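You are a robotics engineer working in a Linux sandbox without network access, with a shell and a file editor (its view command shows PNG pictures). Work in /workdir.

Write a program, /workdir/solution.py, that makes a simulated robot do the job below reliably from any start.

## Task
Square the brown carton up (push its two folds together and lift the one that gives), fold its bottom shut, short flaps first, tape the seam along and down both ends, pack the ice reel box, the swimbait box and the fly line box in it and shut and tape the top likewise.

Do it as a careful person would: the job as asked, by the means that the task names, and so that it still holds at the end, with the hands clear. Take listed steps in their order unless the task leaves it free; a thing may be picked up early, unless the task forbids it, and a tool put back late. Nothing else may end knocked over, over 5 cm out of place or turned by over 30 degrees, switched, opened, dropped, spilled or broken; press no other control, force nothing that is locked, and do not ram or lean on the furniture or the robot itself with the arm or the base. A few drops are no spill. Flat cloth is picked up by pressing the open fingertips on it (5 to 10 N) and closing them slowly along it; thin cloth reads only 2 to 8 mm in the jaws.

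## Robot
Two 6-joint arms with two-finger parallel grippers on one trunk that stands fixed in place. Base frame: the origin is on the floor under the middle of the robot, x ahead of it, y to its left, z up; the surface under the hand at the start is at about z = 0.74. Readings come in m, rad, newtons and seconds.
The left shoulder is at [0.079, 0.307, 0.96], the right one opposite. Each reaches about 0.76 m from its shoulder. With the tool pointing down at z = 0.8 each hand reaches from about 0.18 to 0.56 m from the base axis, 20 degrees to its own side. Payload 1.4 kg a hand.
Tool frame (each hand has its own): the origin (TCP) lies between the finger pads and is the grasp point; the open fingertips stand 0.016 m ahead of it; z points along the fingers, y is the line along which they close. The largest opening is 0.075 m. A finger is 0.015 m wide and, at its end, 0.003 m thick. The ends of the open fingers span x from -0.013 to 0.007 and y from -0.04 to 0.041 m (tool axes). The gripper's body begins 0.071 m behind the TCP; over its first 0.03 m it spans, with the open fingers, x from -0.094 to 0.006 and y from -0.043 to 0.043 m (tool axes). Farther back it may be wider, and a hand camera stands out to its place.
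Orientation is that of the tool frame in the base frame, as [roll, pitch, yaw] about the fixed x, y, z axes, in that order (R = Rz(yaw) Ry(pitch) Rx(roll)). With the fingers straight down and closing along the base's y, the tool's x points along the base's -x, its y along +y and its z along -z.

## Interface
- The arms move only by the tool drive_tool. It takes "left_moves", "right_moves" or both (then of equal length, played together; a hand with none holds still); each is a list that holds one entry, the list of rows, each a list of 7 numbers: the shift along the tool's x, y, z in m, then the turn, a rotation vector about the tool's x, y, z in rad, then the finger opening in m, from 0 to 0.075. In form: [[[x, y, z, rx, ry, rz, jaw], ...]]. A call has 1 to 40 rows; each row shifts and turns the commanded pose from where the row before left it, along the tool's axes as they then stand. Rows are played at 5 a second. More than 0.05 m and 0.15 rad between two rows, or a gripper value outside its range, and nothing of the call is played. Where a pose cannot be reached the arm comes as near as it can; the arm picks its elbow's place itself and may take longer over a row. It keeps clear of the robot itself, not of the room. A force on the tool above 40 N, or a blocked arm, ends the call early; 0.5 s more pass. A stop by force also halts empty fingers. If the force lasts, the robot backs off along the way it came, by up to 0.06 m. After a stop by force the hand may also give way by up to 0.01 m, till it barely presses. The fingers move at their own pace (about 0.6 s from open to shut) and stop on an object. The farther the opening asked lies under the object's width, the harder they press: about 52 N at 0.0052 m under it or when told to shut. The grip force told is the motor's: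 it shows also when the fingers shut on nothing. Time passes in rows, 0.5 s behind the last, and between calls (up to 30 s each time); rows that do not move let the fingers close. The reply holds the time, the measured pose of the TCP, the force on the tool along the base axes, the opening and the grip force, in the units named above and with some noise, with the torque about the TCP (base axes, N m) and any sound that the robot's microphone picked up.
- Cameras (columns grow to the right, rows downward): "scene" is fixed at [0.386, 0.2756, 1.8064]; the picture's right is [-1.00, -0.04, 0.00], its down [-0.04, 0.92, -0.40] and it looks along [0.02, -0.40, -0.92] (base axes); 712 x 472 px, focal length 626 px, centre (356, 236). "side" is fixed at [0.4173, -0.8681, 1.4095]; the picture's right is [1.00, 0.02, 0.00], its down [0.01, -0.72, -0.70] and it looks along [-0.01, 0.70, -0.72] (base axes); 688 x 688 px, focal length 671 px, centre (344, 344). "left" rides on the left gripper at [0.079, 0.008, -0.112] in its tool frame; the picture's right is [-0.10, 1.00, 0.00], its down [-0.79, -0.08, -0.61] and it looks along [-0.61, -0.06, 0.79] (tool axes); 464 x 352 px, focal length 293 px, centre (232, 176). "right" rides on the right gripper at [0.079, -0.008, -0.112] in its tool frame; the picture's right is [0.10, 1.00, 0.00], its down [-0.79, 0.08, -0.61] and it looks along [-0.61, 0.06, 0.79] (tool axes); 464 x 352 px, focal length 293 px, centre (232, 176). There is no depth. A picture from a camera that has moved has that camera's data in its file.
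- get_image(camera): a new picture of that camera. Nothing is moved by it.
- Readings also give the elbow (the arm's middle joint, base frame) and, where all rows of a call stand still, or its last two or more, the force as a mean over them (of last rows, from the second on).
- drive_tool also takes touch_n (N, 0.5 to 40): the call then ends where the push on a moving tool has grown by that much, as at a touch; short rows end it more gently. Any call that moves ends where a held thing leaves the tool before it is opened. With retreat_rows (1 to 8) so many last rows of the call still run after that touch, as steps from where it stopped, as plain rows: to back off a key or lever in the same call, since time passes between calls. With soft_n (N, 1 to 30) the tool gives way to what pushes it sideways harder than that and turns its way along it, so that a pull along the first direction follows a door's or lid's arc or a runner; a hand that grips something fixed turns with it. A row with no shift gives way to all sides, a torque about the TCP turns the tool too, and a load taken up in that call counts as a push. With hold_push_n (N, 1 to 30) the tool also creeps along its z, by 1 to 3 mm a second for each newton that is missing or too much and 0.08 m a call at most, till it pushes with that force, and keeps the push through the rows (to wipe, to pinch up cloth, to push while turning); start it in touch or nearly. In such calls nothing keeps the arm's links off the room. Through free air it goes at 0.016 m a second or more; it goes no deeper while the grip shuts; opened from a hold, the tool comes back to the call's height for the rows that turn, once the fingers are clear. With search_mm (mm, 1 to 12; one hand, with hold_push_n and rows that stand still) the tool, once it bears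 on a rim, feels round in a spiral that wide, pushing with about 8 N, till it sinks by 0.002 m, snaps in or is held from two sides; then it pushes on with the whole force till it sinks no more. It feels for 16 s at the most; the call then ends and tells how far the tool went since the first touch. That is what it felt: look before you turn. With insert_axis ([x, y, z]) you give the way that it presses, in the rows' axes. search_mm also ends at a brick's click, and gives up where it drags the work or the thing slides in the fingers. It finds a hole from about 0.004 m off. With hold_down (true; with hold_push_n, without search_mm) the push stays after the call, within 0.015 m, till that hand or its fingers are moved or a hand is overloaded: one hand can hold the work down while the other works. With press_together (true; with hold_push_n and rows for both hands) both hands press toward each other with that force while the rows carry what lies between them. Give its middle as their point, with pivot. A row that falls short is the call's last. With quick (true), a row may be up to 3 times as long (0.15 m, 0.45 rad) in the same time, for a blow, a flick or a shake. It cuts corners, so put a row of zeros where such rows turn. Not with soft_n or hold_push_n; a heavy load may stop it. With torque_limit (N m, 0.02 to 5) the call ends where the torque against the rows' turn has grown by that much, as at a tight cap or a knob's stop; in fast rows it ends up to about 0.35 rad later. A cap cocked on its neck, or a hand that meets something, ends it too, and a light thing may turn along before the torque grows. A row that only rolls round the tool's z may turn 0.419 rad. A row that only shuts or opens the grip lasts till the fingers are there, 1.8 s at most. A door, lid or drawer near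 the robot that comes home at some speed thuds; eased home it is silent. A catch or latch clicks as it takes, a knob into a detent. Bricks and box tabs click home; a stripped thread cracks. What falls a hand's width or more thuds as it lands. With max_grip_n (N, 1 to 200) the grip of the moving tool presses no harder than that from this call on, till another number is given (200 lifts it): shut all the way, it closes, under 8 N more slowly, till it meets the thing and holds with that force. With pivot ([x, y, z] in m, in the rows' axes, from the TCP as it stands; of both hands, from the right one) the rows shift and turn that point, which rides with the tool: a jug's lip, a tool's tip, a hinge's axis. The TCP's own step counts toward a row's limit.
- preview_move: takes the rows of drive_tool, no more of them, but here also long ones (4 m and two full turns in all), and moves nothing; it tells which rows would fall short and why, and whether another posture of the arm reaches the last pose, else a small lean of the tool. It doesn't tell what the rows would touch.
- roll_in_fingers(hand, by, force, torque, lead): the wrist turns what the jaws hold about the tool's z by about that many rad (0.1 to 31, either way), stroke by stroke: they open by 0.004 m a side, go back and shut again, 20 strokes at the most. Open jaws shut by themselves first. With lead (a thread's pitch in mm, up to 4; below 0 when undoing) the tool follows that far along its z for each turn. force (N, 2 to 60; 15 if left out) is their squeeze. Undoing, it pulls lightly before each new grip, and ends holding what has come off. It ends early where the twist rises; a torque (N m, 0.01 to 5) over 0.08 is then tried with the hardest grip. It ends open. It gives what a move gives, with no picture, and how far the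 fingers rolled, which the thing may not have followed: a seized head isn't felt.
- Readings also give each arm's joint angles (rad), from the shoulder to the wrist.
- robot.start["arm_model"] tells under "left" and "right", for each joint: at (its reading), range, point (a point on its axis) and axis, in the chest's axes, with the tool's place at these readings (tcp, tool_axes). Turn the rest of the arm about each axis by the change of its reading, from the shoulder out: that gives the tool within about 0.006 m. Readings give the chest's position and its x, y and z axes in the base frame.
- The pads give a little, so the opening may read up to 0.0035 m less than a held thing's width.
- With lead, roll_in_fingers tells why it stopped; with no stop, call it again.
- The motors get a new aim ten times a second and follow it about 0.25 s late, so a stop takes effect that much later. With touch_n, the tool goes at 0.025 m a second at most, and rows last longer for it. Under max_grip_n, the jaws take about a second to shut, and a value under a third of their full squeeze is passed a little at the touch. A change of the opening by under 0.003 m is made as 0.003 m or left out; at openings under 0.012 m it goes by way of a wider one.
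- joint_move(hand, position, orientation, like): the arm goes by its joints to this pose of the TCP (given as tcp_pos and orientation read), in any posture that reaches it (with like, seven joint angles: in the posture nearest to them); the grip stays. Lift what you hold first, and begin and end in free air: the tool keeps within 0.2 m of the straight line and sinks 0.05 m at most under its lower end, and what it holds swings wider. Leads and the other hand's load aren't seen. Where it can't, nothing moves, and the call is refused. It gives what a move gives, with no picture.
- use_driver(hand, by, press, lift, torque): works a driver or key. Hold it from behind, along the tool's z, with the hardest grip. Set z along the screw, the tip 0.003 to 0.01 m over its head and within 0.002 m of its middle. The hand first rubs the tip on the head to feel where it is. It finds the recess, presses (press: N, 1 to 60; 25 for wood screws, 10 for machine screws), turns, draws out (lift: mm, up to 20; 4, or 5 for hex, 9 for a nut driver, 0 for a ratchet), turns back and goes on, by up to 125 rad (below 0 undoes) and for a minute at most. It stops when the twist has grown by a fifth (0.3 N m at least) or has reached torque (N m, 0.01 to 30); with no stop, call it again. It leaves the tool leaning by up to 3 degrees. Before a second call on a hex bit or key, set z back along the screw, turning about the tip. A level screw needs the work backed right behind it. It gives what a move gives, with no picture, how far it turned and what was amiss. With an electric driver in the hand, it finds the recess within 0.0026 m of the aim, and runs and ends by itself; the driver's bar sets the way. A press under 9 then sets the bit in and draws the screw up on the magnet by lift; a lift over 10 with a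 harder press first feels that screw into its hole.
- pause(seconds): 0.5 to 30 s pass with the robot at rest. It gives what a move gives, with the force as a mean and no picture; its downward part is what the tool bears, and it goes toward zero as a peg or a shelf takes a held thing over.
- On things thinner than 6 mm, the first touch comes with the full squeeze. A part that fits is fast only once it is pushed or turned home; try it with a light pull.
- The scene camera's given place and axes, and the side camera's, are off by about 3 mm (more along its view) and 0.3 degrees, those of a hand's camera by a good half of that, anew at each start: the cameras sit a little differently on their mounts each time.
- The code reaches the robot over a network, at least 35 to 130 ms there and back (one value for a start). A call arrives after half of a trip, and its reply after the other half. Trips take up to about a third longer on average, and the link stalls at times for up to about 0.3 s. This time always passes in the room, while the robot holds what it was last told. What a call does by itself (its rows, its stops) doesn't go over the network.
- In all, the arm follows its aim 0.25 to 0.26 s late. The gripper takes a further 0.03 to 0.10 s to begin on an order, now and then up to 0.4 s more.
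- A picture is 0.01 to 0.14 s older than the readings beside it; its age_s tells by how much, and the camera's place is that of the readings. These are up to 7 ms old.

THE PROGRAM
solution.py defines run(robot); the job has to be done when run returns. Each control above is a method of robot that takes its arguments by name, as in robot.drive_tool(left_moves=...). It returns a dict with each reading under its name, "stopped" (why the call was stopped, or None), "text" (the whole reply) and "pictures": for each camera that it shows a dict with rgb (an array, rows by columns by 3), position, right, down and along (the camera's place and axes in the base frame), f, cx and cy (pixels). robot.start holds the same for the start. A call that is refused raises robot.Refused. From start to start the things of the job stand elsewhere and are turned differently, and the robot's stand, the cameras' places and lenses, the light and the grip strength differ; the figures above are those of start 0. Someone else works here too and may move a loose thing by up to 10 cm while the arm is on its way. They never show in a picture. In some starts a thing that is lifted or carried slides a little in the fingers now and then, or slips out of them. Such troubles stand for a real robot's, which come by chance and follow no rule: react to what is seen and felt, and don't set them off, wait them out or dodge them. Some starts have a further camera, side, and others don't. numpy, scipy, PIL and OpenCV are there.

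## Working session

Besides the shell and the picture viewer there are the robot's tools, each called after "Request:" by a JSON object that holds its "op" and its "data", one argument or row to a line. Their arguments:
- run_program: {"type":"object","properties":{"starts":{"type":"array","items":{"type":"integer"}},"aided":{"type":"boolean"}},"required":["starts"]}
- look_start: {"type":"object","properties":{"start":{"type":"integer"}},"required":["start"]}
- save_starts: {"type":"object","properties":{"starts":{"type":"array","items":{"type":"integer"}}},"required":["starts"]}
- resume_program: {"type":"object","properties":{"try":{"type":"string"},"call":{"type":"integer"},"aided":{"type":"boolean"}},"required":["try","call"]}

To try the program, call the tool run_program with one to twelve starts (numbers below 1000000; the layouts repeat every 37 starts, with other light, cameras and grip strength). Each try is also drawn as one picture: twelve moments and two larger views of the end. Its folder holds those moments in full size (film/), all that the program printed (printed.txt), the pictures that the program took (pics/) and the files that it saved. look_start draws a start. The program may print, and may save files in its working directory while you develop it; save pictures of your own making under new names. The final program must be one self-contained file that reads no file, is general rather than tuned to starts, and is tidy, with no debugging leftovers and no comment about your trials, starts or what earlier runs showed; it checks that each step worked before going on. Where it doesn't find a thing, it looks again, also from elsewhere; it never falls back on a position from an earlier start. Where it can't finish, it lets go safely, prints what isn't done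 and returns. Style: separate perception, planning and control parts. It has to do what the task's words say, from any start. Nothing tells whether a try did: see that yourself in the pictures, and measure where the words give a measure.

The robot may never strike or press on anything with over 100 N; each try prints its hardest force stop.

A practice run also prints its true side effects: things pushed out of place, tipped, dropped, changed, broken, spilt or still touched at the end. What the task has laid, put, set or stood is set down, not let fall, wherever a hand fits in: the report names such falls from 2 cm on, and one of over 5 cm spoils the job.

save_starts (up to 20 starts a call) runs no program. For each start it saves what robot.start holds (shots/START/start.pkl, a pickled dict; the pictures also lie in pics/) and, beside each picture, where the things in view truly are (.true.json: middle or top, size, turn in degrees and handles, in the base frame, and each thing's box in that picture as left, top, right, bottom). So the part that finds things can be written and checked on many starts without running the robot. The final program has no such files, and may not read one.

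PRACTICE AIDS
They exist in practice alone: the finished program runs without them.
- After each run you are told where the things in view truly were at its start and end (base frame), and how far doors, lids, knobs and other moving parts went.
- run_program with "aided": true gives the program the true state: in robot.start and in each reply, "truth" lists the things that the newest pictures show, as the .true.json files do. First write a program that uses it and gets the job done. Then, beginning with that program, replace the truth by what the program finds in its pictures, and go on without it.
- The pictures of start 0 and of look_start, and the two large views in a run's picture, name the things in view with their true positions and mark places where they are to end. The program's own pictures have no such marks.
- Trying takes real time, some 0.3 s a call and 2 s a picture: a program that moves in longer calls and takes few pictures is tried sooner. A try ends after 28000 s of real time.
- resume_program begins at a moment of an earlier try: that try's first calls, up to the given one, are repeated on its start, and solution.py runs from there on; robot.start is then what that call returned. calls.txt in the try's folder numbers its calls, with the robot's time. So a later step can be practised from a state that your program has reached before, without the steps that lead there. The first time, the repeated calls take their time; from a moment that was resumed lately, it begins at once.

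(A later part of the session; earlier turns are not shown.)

```bash
cd /workdir; cat src/43_plan_flat.py; ls runs/121_start250 runs/121_start250/pics | tail -50 | tr '\n' ' '
```

```text
# ----------------------------------------------------------------------------------------------
# Planning: sliding the flat carton and squaring it up. A place is the middle of the wall that it lies on
# ----------------------------------------------------------------------------------------------

FOLD, SHORT_WALL = INSIDE[0] / 2, INSIDE[1]
FLAT_MIDDLE, FLAT_SIZE = pose((SHORT_WALL / 2, 0, 0.006)), (0.372, 0.255, 0.012)
PAD_EDGE = vec(-0.003, -OPEN / 2, 0.016)
TABLE_FRICTION = 0.38
NOTCH, OVERBENT = 0.008, 136.5 * DEG


def flat_room(scene, places):
    """How far a flat carton at these places is from other things, and its walls from the table's edge."""
    rim = Block(FLAT_MIDDLE, FLAT_SIZE).rim(0, 0.03)
    points = apply(places, rim[rim[:, 2] > 0.006])
    room = clearance(with_radii(points, np.zeros(points.shape[-2])), scene.blocks(CARTON))
    walls = apply(places, np.column_stack(grid((-FOLD, FOLD + SHORT_WALL), (-0.02, 0.02), [0])))
    return room, scene.inland(walls).min(axis=-1)


def lowest_tip(axes):
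    return TIP - np.clip(5 * axes[..., 2, :], -1, 1) * (0.008, 0.002, 0)


def pressed_along(hand, axes, spots, push):
    """A stroke in which the fingertips come down on something, slide it through these spots and let go."""
    pulls = TABLE_FRICTION * push * unit(np.gradient(spots, axis=0) + 1e-9) - push * Z
    spots = np.vstack([spots[0] + 0.03 * Z, spots[0], spots[0], spots, spots[-1], spots[-1], spots[-1] + 0.03 * Z])
    forces = np.vstack([np.zeros((2, 3)), -push * Z, pulls, -push * Z, np.zeros((2, 3))])
    return Stroke(hand, placed(lowest_tip(axes), axes, spots), forces)


def plan_slide(scene, goal):
    """Strokes in which both hands press on top of the carton and slide it toward a pose; and how far it gets."""
    carton, axes, plans = scene.carton, attitudes(range(0, 46, 15), 30), []
    axes, hull, flat = axes[np.abs(axes[:, 2, 0]) < 0.45], carton.hull(), carton.is_flat()
    height = 0.009 if flat else hull.corners()[:, 2].max() - TABLE
    for share, order in itertools.product((1, 0.6, 0.35), (HANDS, HANDS[::-1])):
        way = between(carton.frame, goal, np.linspace(0, share, 9))
        pick, inset = grid(np.arange(len(axes)), vec(0, 0.2))
        trailing = -0.15 * height * unit(way[-1, :3, 3] - way[0, :3, 3] + 1e-9) @ way[0, :3, :3] * (0, 1, 1)
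        spots, tools, scores = {}, {}, {}
        for hand, end in zip(order, (-1, 1)):
            spots[hand] = apply(way, end * (0.8 - inset[:, None]) * hull.half[0] * X + trailing)
            spots[hand][..., 2] = TABLE + height
            tools[hand] = placed(TIP, axes[pick], spots[hand][::4])
            scores[hand] = worth(hand, np.concatenate([tools[hand], shifted(tools[hand][::2], 0.03 * Z)]), 0,
                                 scene.blocks(CARTON)) - inset / 5
            palms = arm_balls(hand, shifted(tools[hand][0], -height * Z), 0)[:, PALM.start:]
            scores[hand] = np.minimum(scores[hand], PER_METRE * clearance(palms, [TABLE_BLOCK]) - 0.08)
        try:
            chosen, score = best_pair(tools, scores, dict.fromkeys(HANDS, 0), "slide the carton")
        except Mishap:
            continue
        strokes = [pressed_along(hand, axes[pick[chosen[hand]]], spots[hand][:, chosen[hand]], 9 if flat else 5)
                   for hand in HANDS]
        plans.append((min(score, 0.2) + 0.15 * share, strokes, way[-1]))
        if score > 0.15:
            break
    if not plans:
        raise NoWay("the arms find no way to slide the carton")
    return max(plans, key=lambda plan: plan[0])[1:]


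class Squaring:
    """The left hand props one fold; a pad of the open right hand pushes the other fold and swings it up and over."""

    def __init__(self, place, opened):
        self.place, self.opened = place, opened
        self.levels = dict.fromkeys(HANDS, 0.0)

    def prop(self, back, height):
        axes = tool_axes(swung(-Z, X, 35 * DEG), -Y)
        return self.place @ placed(TIP, axes, vec(-FOLD - back, 0, self.levels["left"] + height))

    def pad(self, angle, out, up, tilt=20):
        """The pad's edge at an offset from the fold, as that stands with the walls opened by this angle."""
        spot = FOLD * X + SHORT_WALL * swung(X, Z, angle) + vec(out, 0, self.levels["right"] + up)
        return self.place @ placed(PAD_EDGE, tool_axes(swung(-Z, -X, tilt * DEG), -Y), spot)

    def beside(self, height):
        """Both hands a little outside the folds of the flat carton."""
        return {"left": self.prop(0.02, height), "right": self.pad(0, 0.018, height)}

    def lift(self):
        """Both hands' strokes, from beside the folds till the walls stand upright. All slack is taken up first."""
        angles = vec(0, 0, 0, 6, 10, 15, 22, 30, 40, 50, 60, 70, 80, 90) * DEG
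        angles = np.maximum(angles, self.opened)
        squeeze = np.interp(angles / DEG, (6, 10, 15, 22, 30, 50), (26, 14, 6, 4, 2, 0))
        squeeze *= np.append((0, 0.15), np.ones(len(angles) - 2))
        depths = np.append((0.011, 0.009), np.full(len(angles) - 2, 0.006))
        pads = [self.pad(angle, -depth, NOTCH - SHORT_WALL * np.sin(FLAT)) for angle, depth in zip(angles, depths)]
        props = [self.prop(0.02, 0.001), self.prop(0.004, 0.001)] + [self.prop(0.004, 0)] * (len(pads) + 1)
        pads = np.concatenate([[self.pad(angles[0], 0.018, NOTCH - SHORT_WALL * np.sin(FLAT))] * 3, pads])
        squeeze = np.append(np.zeros(3), squeeze)[:, None]
        down = 8 * (np.arange(len(pads)) > 1)[:, None] * Z
        toward = unit(apply(self.place, -FOLD * X) - apply(pads, PAD_EDGE))
        return [Stroke("left", props, 0.85 * squeeze * self.place[:3, 0] - down),
                Stroke("right", pads, squeeze * toward, PAD_EDGE)]

    def steady(self):
        """The pad bears down on the upper corner, so that the carton stays put without the left hand."""
        return self.pad(88 * DEG, -0.002, BOARD - 0.016)

    def overbend(self):
        """The creases spring back, so the corner is taken far beyond upright."""
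        return [self.pad(angle, -0.002, BOARD - 0.012, 8) for angle in np.linspace(93 * DEG, OVERBENT, 8)]

    def release(self):
        back = [self.pad(angle * DEG, -0.002, BOARD - 0.009, 8) for angle in (135, 120, 105, 95, 85, 75)]
        return back + [self.pad(75 * DEG, 0.01, 0.04, 8)]

    def worth(self, blocks):
        """The worth of squaring at each of a stack of places."""
        left = [self.prop(0.02, 0.004), self.prop(0.13, 0.13)]
        right = [self.pad(0, 0.018, 0.004), self.pad(SHUT, 0, 0), self.pad(OVERBENT, 0, 0, 8)]
        return worth("right", right, OPEN, blocks, score=worth("left", left, 0, blocks))


142_left.json 142_left.png 148_scene.json 148_scene.png 149_side.json 149_side.png 150_scene.json 150_scene.png 151_side.json 151_side.png 153_right.json 153_right.png 154_scene.json 154_scene.png 155_side.json 155_side.png 157_left.json 157_left.png 161_scene.json 161_scene.png 162_side.json 162_side.png 163_scene.json 163_scene.png 164_side.json 164_side.png 166_right.json 166_right.png 167_scene.json 167_scene.png 168_side.json 168_side.png 170_left.json 170_left.png 174_scene.json 174_scene.png 175_side.json 175_side.png 176_scene.json 176_scene.png 177_side.json 177_side.png 179_right.json 179_right.png 180_scene.json 180_scene.png 181_side.json 181_side.png 183_left.json 183_left.png 
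```

```bash
cd /workdir && cat src/62_lookout.py
```

```text
# ----------------------------------------------------------------------------------------------
# Control: taking pictures and keeping the scene up to date
# ----------------------------------------------------------------------------------------------

SEARCH_SPOTS = (("right", 0.43, -0.5), ("left", 0.45, 0.2), ("left", 0.62, 0.1), ("right", 0.45, -0.2),
                ("left", 0.3, 0.1), ("right", 0.3, -0.45), ("left", 0.45, 0.38), ("right", 0.55, -0.62),
                ("right", 0.65, -0.2))
SURE, LIKELY, FAIR = 0.7, 0.45, 0.35
FEW_POINTS, BARE, STAYS_SHUT = 25, 0.05, 66 * DEG


class Lookout:
    def __init__(self, rig):
        self.rig, self.scene = rig, rig.scene
        self.fixed = [camera for camera in rig.calibration.cameras if camera not in HANDS]

    def views(self, *hands):
        """New pictures from the fixed cameras and from these hands where they are."""
        return [self.rig.view(camera) for camera in self.fixed + list(hands)]

    def look(self, hand, points, **wishes):
        """Take a hand's camera to where it sees the points."""
        rig = self.rig
        rig.travel(hand, plan_look(self.scene, hand, rig.calibration.mounts[hand], rig.at(hand), rig.balls(OTHER[hand]),
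                                   points, **wishes))
        return rig.view(hand)

    def look_over(self, hand, x, y):
        return self.look(hand, np.column_stack(grid(x + vec(-0.12, 0, 0.12), y + vec(-0.13, 0, 0.13), [TABLE])),
                         distance=0.4)

    def survey(self):
        """Calibrate hands and cameras on the flat carton, and find everything."""
        rig, scene = self.rig, self.scene
        scene.put(at(Thing(LEAFLET, {}, [Block(pose((0.8, -0.1, 0.88)), (0.56, 1.0, 0.3))]), pose()))
        views = [rig.view(camera, picture) for camera, picture in rig.reading["pictures"].items()]
        rig.rest(*HANDS)
        views += self.views()
        flat = Carton(frame=lying(upright(TABLE * Z, -SHUT), FLAT))
        for spots in np.array_split(np.arange(len(SEARCH_SPOTS)), 4):
            views += [self.look_over(*SEARCH_SPOTS[k]) for k in spots[:2]]
            rough = [view for view in views if view.camera not in HANDS]
            fits = [refined(rough, guess, TRUNK) for guess in guesses(views, flat, [flat.frame[:3, :3]])]
            scene.put(best_fit(fits).thing)
            for hand in HANDS:
                rig.rest(OTHER[hand])
                earlier = []
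                for _ in range(5):
                    views.append(self.look(hand, scene.carton.hull().rim(0, 0.13), unlike=earlier, distance=0.36))
                    earlier.append(rig.at(hand))
            rig.rest(*HANDS)
            if rig.calibration.fit(views, scene.carton, TRUNK + PLINTHS).share > FAIR:
                break
        else:
            raise Stuck(f"the {CARTON} is nowhere to be seen")
        scene.put(right_way_round(views, scene.carton))
        scene.table = find_table(views)
        del scene.things[LEAFLET]
        for thing in [leaflet(), tape_gun(), *map(item, ITEMS)]:
            scene.put(self.search([thing], [np.eye(3)], views))

    def search(self, shapes, attitudes, views):
        """Find a thing anywhere. Where these views don't show it, look again and from elsewhere.

        A spot at which a little of it seems to show is looked at from above.
        """
        name, hands = shapes[0].name, [hand for hand in HANDS if hand not in self.rig.held]
        spots, hints, newer = [spot for spot in SEARCH_SPOTS if spot[0] in hands], [], []
        choices = [views]
        while True:
            for choice in choices:
                fit = best_fit(find(choice, shape, attitudes, self.scene.hiding(name)) for shape in shapes)
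                if fit.hits >= FEW_POINTS and fit.share >= FAIR * (0.6 if name == LEAFLET else 1):
                    return fit.thing
            frame = fit.thing.frame
            earlier = [tool for hint, tool in hints if gap(hint, frame)[0] < 0.1]
            if not newer:
                self.rig.rest(*HANDS)
                newest = self.views()
            elif fit.hits > FEW_POINTS / 3 and len(earlier) < 2 and len(hints) < 4:
                hand = max(hands, key=lambda hand: SIDE[hand] * frame[1, 3])
                newest = [self.look(hand, apply(frame, fit.thing.corners()), unlike=earlier, facing=Z)]
                hints.append((frame, self.rig.at(hand)))
            elif spots:
                newest = [self.look_over(*spots.pop(0))]
            else:
                raise Stuck(f"the {name} is nowhere to be seen")
            newer += newest
            choices = [view for view in views if view.camera in HANDS] + newer, newer, newest

    def look_over_boxes(self):
        """A view from above of the boxes on the table, which the carton may hide from the fixed cameras."""
        middles = [self.scene.things[name].frame[:3, 3] for name in ITEMS if name in self.scene.things]
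        return [self.look("left", np.array(middles), facing=Z, distance=0.38)] if middles else []

    def check_boxes(self, views, but):
        """Someone may move a box to where a hand is about to go; these views must not show any at a new place."""
        for name in [name for name in ITEMS if name in self.scene.things and name != but]:
            box, hiding = self.scene.things[name], self.scene.hiding(name)
            fit = refined(views, box, hiding)
            if fit.share < SURE or fit.hits < FEW_POINTS:
                fit = best_fit([fit, find(views, box, [box.frame[:3, :3]], hiding)])
            if fit.hits >= FEW_POINTS and fit.share > 0.6 and gap(fit.thing.frame, box.frame)[0] > 0.02:
                self.scene.put(nearest_twin(fit.thing, box.frame))
                raise Moved(f"the {name} is not where it was")

    def glance(self, name, views, *other_shapes):
        """Correct a thing's pose by these views. Gives False if they show that it is gone."""
        shapes, hiding = [self.scene.things[name], *other_shapes], self.scene.hiding(name)
        fit = best_fit(refined(views, shape, hiding) for shape in shapes)
        if fit.shown < FEW_POINTS:
            return True
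        if fit.share < SURE:
            fit = best_fit([fit] + [find(views, shape, [shape.frame[:3, :3]], hiding) for shape in shapes])
        if fit.share < SURE and name in ITEMS:
            tipped = find(views, fit.thing, resting_attitudes(fit.thing), hiding)
            fit = tipped if tipped.share > max(SURE, fit.share + 0.15) and tipped.hits > fit.hits else fit
        if fit.share >= FAIR:
            self.scene.put(nearest_twin(fit.thing, shapes[0].frame))
        return fit.share >= FAIR

    def locate(self, name, views, *other_shapes):
        """Correct a thing's pose by these views, or find it anew if it is not there."""
        if not self.glance(name, views, *other_shapes):
            self.find_anew(name, views, *other_shapes)
        return self.scene.things[name]

    def find_anew(self, name, views, *other_shapes):
        thing = self.scene.things[name]
        self.scene.put(nearest_twin(self.search([thing, *other_shapes], resting_attitudes(thing), views), thing.frame))

    def look_at(self, name, hands=None):
        """Views of a thing from these hands, or else from the free one on its side, and from the fixed cameras."""
        thing = self.scene.things[name]
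        points = apply(thing.frame, thing.corners())
        hands = hands or [max(set(HANDS) - set(self.rig.held), key=lambda hand: SIDE[hand] * points[:, 1].mean())]
        return [self.look(hand, points) for hand in hands] + self.views()

    def inspect(self, name, hands=None, *other_shapes):
        """Locate a thing with a hand's camera brought to look at it."""
        expected = self.scene.things[name]
        self.glance(name, self.views(), *other_shapes)
        with self.scene.wary_of(expected):
            views = self.look_at(name, hands)
        return self.locate(name, views, expected, *other_shapes)

    def inspect_anew(self, name):
        """Find out where and how a thing rests that has tumbled to about where it is thought to be."""
        self.find_anew(name, self.look_at(name))

    def inspect_load(self, hand, from_aside=False):
        """Find out how a thing sits in a hand's fingers; from aside, the other hand's camera sees how it is tilted."""
        rig, (name, _), other = self.rig, self.rig.held[hand], OTHER[hand]
        thing, tool, aside = self.scene.things[name], rig.at(hand), []
        if from_aside:
            aside = [self.look(other, apply(thing.frame, thing.solids[0].corners()), distance=0.28,
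                               facing=tool[:3, 1] * np.sign(tool[:3, 1] @ (ARM_BASE[other] - tool[:3, 3])))]
            aside[0].doubt = 0.02
        views, hiding = self.views(hand), self.scene.hiding(name)
        fit = refined(aside + views, thing, hiding, NARROWING, tool)
        if max(fit.share, refined(views, fit.thing, hiding, NARROWING[-1:], tool).share) < LIKELY:
            raise Mishap(f"the {name} has shifted in the fingers")
        self.scene.put(fit.thing)
        rig.held[hand] = name, inverse(fit.thing.frame) @ tool
        return rig.held[hand][1]

    def look_on_flaps(self, first):
        """Views of the standing carton's upper end from both hands, one after the other, and from the fixed cameras."""
        frame = self.scene.carton.rightward().frame
        points = apply(frame, np.column_stack(grid((-0.11, 0, 0.11), (-0.07, 0.07), [LID])))
        return [self.look(hand, points, facing=unit(Z - 0.7 * SIDE[hand] * frame[:3, 0]), distance=0.27)
                for hand in (first, OTHER[first]) if hand not in self.rig.held] + self.views()

    def inspect_flaps(self, hand, flaps=(), angle=0):
        """Locate the standing carton and read its upper flaps, of which this hand may have folded some to an angle."""
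        scene, before = self.scene, self.scene.carton.upper
        self.glance(CARTON, self.views(hand), scene.carton.folded(flaps, angle))
        scene.put(scene.carton.changed(upper=before))
        views = self.look_on_flaps(hand)
        carton = self.locate(CARTON, views, scene.carton.folded(flaps, angle))
        open_to_view = SHORTS + LONGS if carton.upper[list(LONGS)].max() < 20 * DEG else LONGS
        self.read_flaps(views, flaps, [index for index in open_to_view if index not in flaps])

    def read_flaps(self, views, flaps, untouched=()):
        """Read the angles of some upper flaps, and check those of untouched ones."""
        carton, hiding = self.scene.carton, self.scene.hiding(CARTON)
        for index in (*flaps, *untouched):
            carton = with_flap_read(views, carton, index, hiding, 7.0 if index in untouched else 2.0)
        self.scene.put(refined(views, carton, hiding, NARROWING[2:]).thing)

    def sees_shut(self, views):
        """Whether both long flaps, which have been pressed shut, are so in these views."""
        self.scene.put(self.scene.carton.folded(range(4), SHUT))
        self.read_flaps(views, (), LONGS)
        return self.scene.carton.upper[list(LONGS)].min() > STAYS_SHUT

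    def relocate_carton(self, views, closely):
        """Find the carton after a move that was cut short; one that lies may have opened or fallen flat."""
        carton = self.scene.carton
        unfolded = not carton.stands() and max(*carton.upper, *carton.lower) < 20 * DEG
        carton = self.locate(CARTON, views, *(opening_stages(carton.place()) if unfolded else ()))
        if closely and carton.stands():
            self.inspect_flaps("right")
        elif closely:
            self.inspect(CARTON)

    def sees_inside(self, hand, name):
        """Whether a box shows within the open carton, from where the hand is or else from right above."""
        carton, (colour, _) = self.scene.carton, ITEMS[name]
        if not carton.stands() or carton.lower.min() < 80 * DEG:
            return False
        points = apply(carton.frame, np.column_stack(grid(np.arange(-9, 10) / 100, np.arange(-6, 7) / 100, [0])))

        def shows(view):
            view.chroma -= TINT_IN_CARTON
            coloured = sample(view.like(colour), view.project(points)) > 0.5
            return np.sum(view.clear_to(points, carton.blocks()) & coloured) > 8

        return shows(self.rig.view(hand)) or any(
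            shows(self.look(hand, points[::7], facing=unit(Z + 0.3 * carton.frame[:3, :3] @ side))) for side in SIDES)

    def inspect_tape(self):
        """Whether the long flaps stay shut, and tape lies along the seam and down both ends."""
        self.rig.rest(*HANDS)
        carton, views = self.scene.carton, self.views()
        for hand, end in (("right", X), ("left", -X)):
            points = apply(carton.frame, [ON_END * end + LID * Z, ON_END * end - 0.01 * Z, LID * Z])
            views.append(self.look(hand, points, facing=carton.frame[:3, :3] @ unit(end + 0.2 * Z), distance=0.26))
        self.locate(CARTON, views)
        if not (self.sees_shut(views) or self.sees_shut(views + self.look_on_flaps("right"))):
            return False
        self.scene.put(self.scene.carton.folded(range(4), SHUT))
        return not np.any(tape_contrasts(views, self.scene.carton) < BARE)
```

```bash
cd /workdir && cat runs/121_start250/calls.txt | sed -n 60,125p | cut -c1-150; ls runs/121_start250/pics/*.png | sed 's/.*\///' | tr '\n' ' '; cat dev/mont.py
```

```text
60 138.8 s drive_tool
61 138.9 s get_image
62 139.0 s get_image
63 142.7 s drive_tool
64 142.8 s get_image
65 144.7 s drive_tool
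66 144.8 s get_image
67 144.8 s get_image
68 144.9 s get_image
69 145.6 s get_image
70 145.6 s get_image
71 149.6 s drive_tool
72 151.2 s drive_tool
73 151.3 s get_image
74 151.4 s get_image
75 151.5 s get_image
76 151.5 s get_image
77 159.3 s drive_tool
78 159.4 s get_image
79 159.5 s get_image
80 163.6 s drive_tool
81 163.7 s get_image
82 167.7 s drive_tool
83 167.7 s get_image
84 167.8 s get_image
85 167.9 s get_image
86 169.7 s drive_tool
87 172.1 s drive_tool
88 175.1 s drive_tool
89 175.2 s get_image
90 175.3 s get_image
91 175.7 s get_image
92 175.8 s get_image
93 179.2 s drive_tool
94 179.2 s get_image
95 179.3 s get_image
96 179.4 s get_image
97 181.4 s drive_tool
98 181.4 s get_image
99 184.3 s drive_tool
100 185.9 s drive_tool
101 189.0 s drive_tool
102 189.0 s get_image
103 189.1 s get_image
104 189.5 s get_image
105 189.6 s get_image
106 193.0 s drive_tool
107 193.1 s get_image
108 193.2 s get_image
109 193.2 s get_image
110 195.2 s drive_tool
111 195.3 s get_image
112 198.2 s drive_tool
113 199.8 s drive_tool
114 200.8 s drive_tool
115 203.8 s drive_tool
116 203.8 s get_image
117 203.9 s get_image
118 204.3 s get_image
119 204.4 s get_image
120 207.8 s drive_tool
121 207.8 s get_image
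122 207.9 s get_image
123 208.0 s get_image
124 210.0 s drive_tool
125 210.9 s drive_tool
000_left.png 000_right.png 000_scene.png 000_side.png 003_scene.png 004_side.png 006_right.png 009_left.png 013_left.png 015_left.png 018_left.png 020_left.png 023_left.png 027_right.png 030_right.png 033_right.png 035_right.png 038_right.png 040_scene.png 041_side.png 045_scene.png 046_side.png 047_left.png 048_right.png 051_scene.png 052_side.png 053_left.png 054_right.png 055_scene.png 056_side.png 059_scene.png 060_side.png 061_left.png 062_right.png 074_scene.png 075_side.png 077_left.png 079_right.png 080_scene.png 081_side.png 082_scene.png 083_side.png 086_scene.png 087_side.png 088_left.png 089_right.png 092_scene.png 093_side.png 095_left.png 097_right.png 098_scene.png 099_side.png 103_scene.png 104_side.png 105_scene.png 106_side.png 108_right.png 109_scene.png 110_side.png 112_left.png 117_scene.png 118_side.png 119_scene.png 120_side.png 122_right.png 123_scene.png 124_side.png 126_left.png 132_scene.png 133_side.png 134_scene.png 135_side.png 137_right.png 138_scene.png 139_side.png 142_left.png 148_scene.png 149_side.png 150_scene.png 151_side.png 153_right.png 154_scene.png 155_side.png 157_left.png 161_scene.png 162_side.png 163_scene.png 164_side.png 166_right.png 167_scene.png 168_side.png 170_left.png 174_scene.png 175_side.png 176_scene.png 177_side.png 179_right.png 180_scene.png 181_side.png 183_left.png #!/usr/bin/env python3
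"""mont.py out.jpg cols width files..."""
import sys
from PIL import Image, ImageDraw
out,cols,w=sys.argv[1],int(sys.argv[2]),int(sys.argv[3]); fs=sys.argv[4:]
ims=[Image.open(f).convert('RGB') for f in fs]
ims=[i.resize((w,int(i.height*w/i.width)),Image.LANCZOS) for i in ims]
rows=[ims[i:i+cols] for i in range(0,len(ims),cols)]
H=[max(i.height for i in r) for r in rows]
im=Image.new('RGB',(w*min(cols,len(ims)),sum(H)));y=0;k=0
for r,h in zip(rows,H):
    for j,i in enumerate(r):
        im.paste(i,(j*w,y)); ImageDraw.Draw(im).text((j*w+3,y+3),fs[k].split('/')[-1],fill=(255,255,0));k+=1
    y+=h
im.save(out,quality=88)
```

View /workdir/runs/121_start250/film.png

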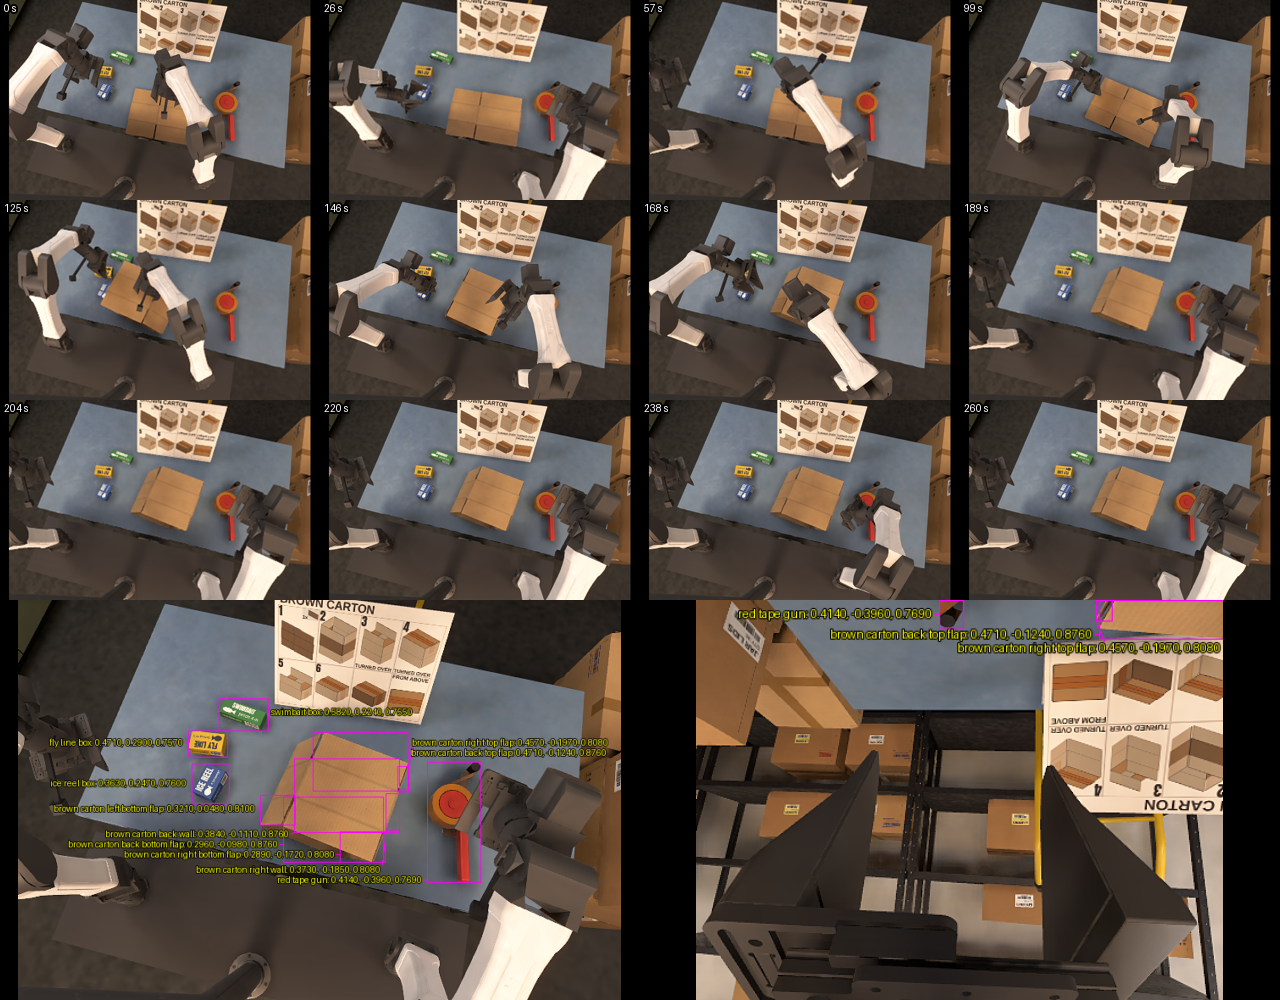

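```bash
cd /workdir && sed -n 36,60p runs/121_start250/calls.txt | tr '\n' ';'; P=runs/121_start250/pics; python3 dev/mont.py v/a.jpg 4 360 $P/056_side.png $P/060_side.png $P/061_left.png $P/062_right.png $P/075_side.png $P/077_left.png $P/079_right.png $P/081_side.png $P/087_side.png $P/093_side.png $P/095_left.png $P/097_right.png; grep -n "def opening_stages" -A8 src/*.py; grep -n "class Carton" -A95 src/22_shapes.py | grep -n "def \|lean" | head -40
```

```text
36 93.1 s get_image;37 93.2 s get_image;38 93.3 s get_image;39 93.4 s get_image;40 98.7 s drive_tool;41 98.8 s get_image;42 98.9 s get_image;43 99.0 s get_image;44 99.1 s get_image;45 99.3 s get_image;46 99.4 s get_image;47 101.2 s drive_tool;48 103.4 s drive_tool;49 103.5 s get_image;50 103.6 s get_image;51 103.7 s get_image;52 103.8 s get_image;53 105.8 s drive_tool;54 114.4 s drive_tool;55 116.0 s drive_tool;56 117.1 s drive_tool;57 119.9 s drive_tool;58 125.3 s drive_tool;59 133.8 s pause;60 138.8 s drive_tool;src/22_shapes.py:187:def opening_stages(place):
src/22_shapes.py-188-    """The carton lying at a place: squared up, half open and flat."""
src/22_shapes.py-189-    return [Carton(opened - SHUT, frame=lying(place, opened)) for opened in (85 * DEG, 45 * DEG, FLAT)]
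src/22_shapes.py-190-
src/22_shapes.py-191-
src/22_shapes.py-192-def item(name):
src/22_shapes.py-193-    colour, size = ITEMS[name]
src/22_shapes.py-194-    return Thing(name, {colour: [Block(pose(), size)]}, [Block(pose(), size)])
src/22_shapes.py-195-
2:127-    """Four walls that may lean, with flaps at both ends; their angles are in the order of SIDES."""
4:129-    def __init__(self, lean=FLAT - SHUT, upper=(0, 0, 0, 0), lower=(0, 0, 0, 0), frame=None):
5:130-        self.lean, self.upper, self.lower = lean, vec(*upper), vec(*lower)
7:132-        skew = INSIDE[1] * (swung(Y, -X, lean) - Y)
8:133-        self.seats = [shifted(turned(pose(), lean * Z, hinge + side * INSIDE[0] / 2), -skew / 2) if side[0]
15:140-    def changed(self, **changes):
16:141-        return Carton(**{"lean": self.lean, "upper": self.upper, "lower": self.lower, "frame": self.frame, **changes})
18:143-    def folded(self, flaps, angle):
21:146-    def seat(self, index):
25:150-    def without_flap(self, index):
28:153-    def squared(self, index):
30:155-        return self.changed(lean=0, frame=self.seat(index))
32:157-    def place(self):
34:159-        return self.frame @ inverse(lying(pose(), self.lean + SHUT))
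36:161-    def is_flat(self):
37:162-        return self.lean < 2 * FLAT - SHUT
39:164-    def stands(self):
42:167-    def half_turned(self):
45:170-        return Carton(self.lean, self.upper[order], self.lower[order], self.frame @ pose(axes=rot(np.pi * Z)))
47:172-    def rightward(self):
51:176-    def like(self, frame):
56:181-    def other_end(self):
59:184-        return Carton(-self.lean, self.lower[order], self.upper[order], self.frame @ pose(axes=rot(np.pi * X)))
62:187-def opening_stages(place):
67:192-def item(name):
72:197-def tape_gun():
83:208-def quarters_over(frame):
88:213-def leaflet():
89:214-    """A board that leans back from its lower edge, with a stand behind it."""
```

View /workdir/v/a.jpg

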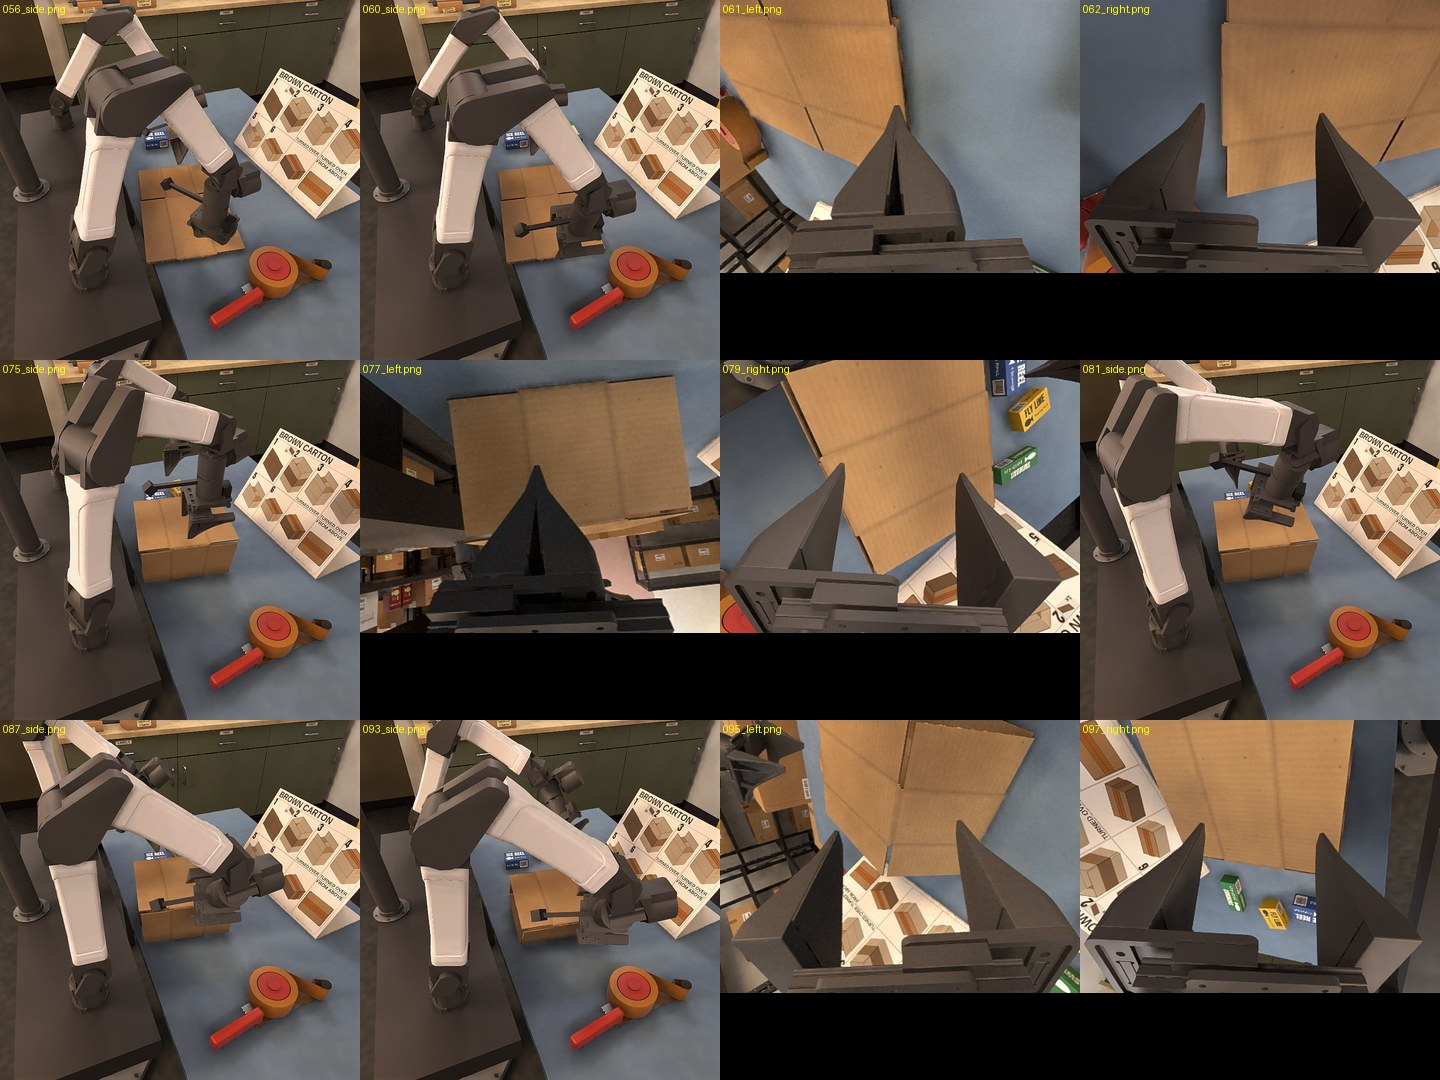

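```bash
cd /workdir && cat src/45_plan_carry.py; sed -n 1,92p src/49_plan_places.py
```

```text
# ----------------------------------------------------------------------------------------------
# Planning: moving and turning the squared carton
# ----------------------------------------------------------------------------------------------

def carry_way(thing, goal, lift):
    """Poses from where a thing is to a goal, a little over the table all the way. It rolls about a level axis."""
    shares, tipping = np.linspace(0, 1, 9), cross(goal[2, :3], thing.frame[2, :3])
    roll = unit(tipping + 1e-9) * np.arccos(np.clip(goal[2, :3] @ thing.frame[2, :3], -1, 1))
    way = between(thing.frame, goal @ pose(axes=rot(-roll)), shares) @ pose(axes=rot(shares[:, None] * roll))
    return shifted(thing.resting(way), lift * Z)


def way_room(scene, carton, ways):
    """How far the carton stays from other things and from the robot's body, on one way or on each of several."""
    points = apply(ways, at(carton, pose()).hull().rim(0, 0.04))
    return clearance(with_radii(points, np.zeros(points.shape[-2])), scene.blocks(CARTON) + TRUNK).min(axis=0)


def sliding_ways(_hand, carton, grips, goal):
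    """For each grip, the carton's way along the table."""
    return np.repeat(carry_way(carton, goal, 0.002)[:, None], len(grips), axis=1)


def swinging_ways(hand, carton, grips, goal, lift=0.04):
    """For each grip, a way through the air on which the arm's joints turn evenly."""
    ends = [arm_posture(hand, shifted(frame, lift * Z) @ grips)[0] for frame in (carton.frame, goal)]
    ways = arm_forward(hand, np.linspace(*ends, 17))[0] @ inverse(grips)
    return shifted(carton.resting(ways), lift * Z)


def plan_pinch(scene, goals, ways_to=sliding_ways):
    """The worth, the hand, its grip on an upper flap, where it comes from, and the carton's way to one of the goals.

    The first goals are preferred.
    """
    carton, plans = scene.carton, []
    all_grips, all_hovers, fits = pinches(carton)
    hull, leeway = at(carton, pose()).hull(), max(0.01 - way_room(scene, carton, carton.frame[None]), 0)
    for hand in HANDS:
        first = pinch_worths(scene, hand, carton.frame @ all_grips, carton.frame @ all_hovers, fits)
        good = np.argsort(-first)[:min(np.sum(first > LEAST), 400)]
        for rank, goal in enumerate(goals if len(good) else ()):
            ends = pinch_worths(scene, hand, goal @ all_grips[good], goal @ all_hovers[good], first[good])
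            order = np.argsort(-ends)[:40]
            grips, hovers = all_grips[good[order]], all_hovers[good[order]]
            ways = ways_to(hand, carton, grips, goal)
            links = arm_balls(hand, ways @ grips, 0)[..., LINKS, :]
            from_links = (hull.distance(apply(inverse(ways), links[..., :3])) - links[..., 3]).min(axis=(0, 2))
            room = np.minimum(way_room(scene, carton, ways[::2]) + leeway, from_links - 0.004)
            score = worth(hand, ways[::2] @ grips, 0.01, scene.blocks(CARTON) + [TABLE_BLOCK],
                          score=np.minimum(ends[order], PER_METRE * room))
            k = score.argmax()
            plans.append((score[k] - 0.002 * rank, hand, grips[k], hovers[k], np.concatenate([ways[:, k], goal[None]])))
    return plans[best(vec(0, *[plan[0] for plan in plans]), "move the carton") - 1]


class Pads:
    """Candidate poses that set a pad of the open hand on a wall, so near its edge that the other finger is beyond it.

    The carton hangs between two pads as from a stiff hinge. They take it by the corner that stays uppermost
    in a roll, and turn with it only till it would tip by itself.
    """

    SHARES = np.clip(np.arange(-1, 10) / 8, 0, 1)

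    def __init__(self, scene, hand, side, up):
        carton = scene.carton
        round_about, tilt, finger = grid(np.arange(0, 360, 10) * DEG, np.arange(25, 51, 5) * DEG, vec(-1, 1))
        inward = swung(cross(Z, side), Z, round_about)
        along, closing = swung(inward, -side, tilt), finger[:, None] * swung(-side, -inward, tilt)
        spot = side * OUTSIDE / 2 + np.sign(np.round(carton.frame[2, :3] + up)) * (OUTSIDE / 2 - 0.021)
        slips = np.interp(self.SHARES, (0, 0.1, 0.65, 1), (0, 0.1, 0.1, 0.45)) * SHUT
        self.hand, self.side, self.blocks = hand, side, scene.blocks(CARTON) + [TABLE_BLOCK]
        self.points = PAD_EDGE * np.where(finger[:, None] > 0, 1, (1, -1, 1))
        grips = placed(self.points, tool_axes(along, cross(closing, along)), spot)
        grips = [turned(grips, slip * cross(carton.frame[2, :3], up), spot) for slip in slips]
        self.grips = carton.seats[int(side[0] < 0)] @ np.array(grips)
        self.besides = shifted(self.grips[[0, -1]], 0.012 * side)
        self.hovers = self.besides @ pose(-0.03 * Z)
        fits = clearance(moved_balls(self.besides, both_fingers(OPEN)), carton.solids).min(axis=0) > 0.007
        self.score = worth(hand, [carton.frame @ self.hovers[0]], OPEN, self.blocks + [carton.hull()],
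                           score=AMPLE * fits)

    def tools(self, way):
        """The candidates' poses as they come to the wall, carry the carton along a way and leave."""
        coming, leaving = ([way[end] @ poses[end] for poses in (self.hovers, self.besides, self.grips)]
                           for end in (0, -1))
        return np.array([*coming, *way[:, None] @ self.grips, *leaving[::-1]])

    def worths(self, way):
        tools = [*(way[:, None] @ shifted(self.grips, -0.012 * self.side))[1::2], way[-1] @ self.hovers[1]]
        return worth(self.hand, tools, OPEN, self.blocks, score=self.score)

    def stroke(self, way, index):
        forces = np.pad(-SQUEEZE * way[:, :3, :3] @ self.side, ((3, 3), (0, 0)))
        return Stroke(self.hand, self.tools(way)[:, index], forces, self.points[index])


def plan_squeeze(scene, goals):
    """The worth, the strokes and the goal of a move of the carton between both hands, which hold its end walls."""
    carton = scene.carton
    pair = {hand: Pads(scene, hand, X * SIDE[hand] * np.sign(carton.frame[1, 0]), goals[0][2, :3]) for hand in HANDS}

    def carry(rank):
        way = np.concatenate([carton.frame[None], carry_way(carton, goals[rank], 0.008), goals[rank][None]])
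        room = PER_METRE * way_room(scene, carton, way[2:])
        picks, score = best_pair({hand: pads.tools(way)[4:13:4] for hand, pads in pair.items()},
                                 {hand: np.minimum(pads.worths(way), room) for hand, pads in pair.items()},
                                 dict.fromkeys(HANDS, OPEN), "take the carton between them", count=20)
        return score - 0.002 * rank, [pair[hand].stroke(way, picks[hand]) for hand in HANDS], goals[rank]

    return best_plan(carry, range(len(goals)))


# ----------------------------------------------------------------------------------------------
# Planning: the places on the table at which both arms can do each part of the work
# ----------------------------------------------------------------------------------------------

SQUARING_PLACE = upright(vec(0.41, -0.06, TABLE), -105 * DEG)
LYING_PLACE = upright(vec(0.425, -0.11, TABLE), -113 * DEG)
TAPING_PLACE = upright(vec(0.425, -0.19, TABLE), -45 * DEG)
ROLLING_PLACE = upright(vec(0.425, -0.09, TABLE), -95 * DEG)
PACKING_PLACE = upright(vec(0.335, 0.075, TABLE), -44 * DEG)
WORK_AREA = Block(pose((0.36, -0.18, TABLE)), (0.44, 0.66, 0.2))


def around(place, shift, turn):
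    """Places near one, the nearest first."""
    steps = np.linspace(-1, 1, 9)
    x, y, yaw = grid(shift * steps, shift * steps, turn * steps[::2])
    order = np.argsort(np.hypot(x, y) + 0.15 * np.abs(yaw), kind="stable")
    return shifted(place @ upright(vec(0, 0, 0), yaw), np.column_stack([x, y, 0 * x]))[order]


def free_places(scene, carton, places, attitude=np.eye(3), room=0.025, overhang=0.015):
    """The carton's poses at those places where it has the table under it and keeps clear of other things."""
    frames = carton.resting(places @ pose(axes=attitude))
    rim = apply(frames, at(carton, pose()).hull().rim(0, 0.03))
    rooms = clearance(with_radii(rim, np.zeros(rim.shape[1])), scene.blocks(CARTON) + TRUNK)
    free = rooms > np.clip(rooms.max() - 0.003, 0, room)
    support = scene.inland(rim).min(axis=1) + overhang
    return some(frames[free & (support > min(0, support[free].max(initial=-0.03) - 0.01))], "for the carton")


def either_way(frames):
    """Each pose and its half turn about the vertical."""
    return np.array([frame @ upright(vec(0, 0, 0), turn) for frame in frames for turn in (0, np.pi)])


def around_right(place, shift, turn, rate):
    """Places near one; the nearer to the robot they are, the more they are turned for the right arm's sake."""
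    places = around(place, shift, turn)
    return places @ upright(vec(0, 0, 0), -rate * np.maximum(place[0, 3] - places[:, 0, 3], 0))


def taping_places(scene):
    return free_places(scene.without(*ITEMS), Carton(0), around_right(TAPING_PLACE, 0.06, 10 * DEG, 4))


def gun_is_in_the_way(scene):
    return gap(taping_places(scene)[0], taping_places(scene.without(GUN))[0])[0] > 0.01


def packing_places(scene):
    return free_places(scene, Carton(0, lower=[SHUT] * 4), around(PACKING_PLACE, 0.08, 20 * DEG), room=0.012,
                       overhang=0.064)


def needed_room(scene, squaring_place):
    """The blocks of air that the carton and the hands will take up."""
    blocks = [WORK_AREA, Block(packing_places(scene.without(*ITEMS))[0], (0.26, 0.19, 0.3))]
    if scene.carton.is_flat():
        sweep = between(scene.carton.place() @ FLAT_MIDDLE, squaring_place @ FLAT_MIDDLE, np.linspace(0, 1, 6))
        blocks += [Block(frame, np.add(FLAT_SIZE, 0.04)) for frame in sweep]
    return blocks


def intrusion(box, blocks):
    return -min(block.distance(apply(box.frame, box.solids[0].rim(0, 0.02))).min() for block in blocks)


def is_handy(scene, name):
    """Whether the left hand can well take a box with the open carton at its packing place, or a little nearer."""
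    place = packing_places(scene.without(*ITEMS))[0]
    nearer = 0.02 * unit((scene.things[name].frame - place)[:3, 3] * (1, 1, 0))
    later = scene.having(Carton(0, lower=[SHUT] * 4, frame=shifted(place, nearer)))
    return np.any(picks(later, name, "left")[1] > 3 * LEAST)


def handy_spots(scene, name, keep_free):
    """Poses for a box outside some blocks, at which it will be handy for packing."""
    box = scene.things[name]
    spots = (spot for spot in parking_spots(scene, name, keep_free, 360)[::5]
             if is_handy(scene.having(at(box, spot)), name))
    return list(itertools.islice(spots, 16))


def plan_clearing(scene, name, keep_free):
    """The box that keeps another from being drawn nearer, and the hand, the grip and the goal that set it aside."""
    box, others = scene.things[name], [other for other in ITEMS if other in scene.things and other != name]
    goal = plan_hook(scene.without(*others), name)[1]
    way = [Block(frame, 2 * box.solids[0].half + 0.06) for frame in between(box.frame, goal, np.linspace(0, 1, 4))]
    other = max(some(others, f"to draw the {name} to"), key=lambda other: intrusion(scene.things[other], way))
    return other, *plan_transfer(scene, other, handy_spots(scene, other, keep_free + way))
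```

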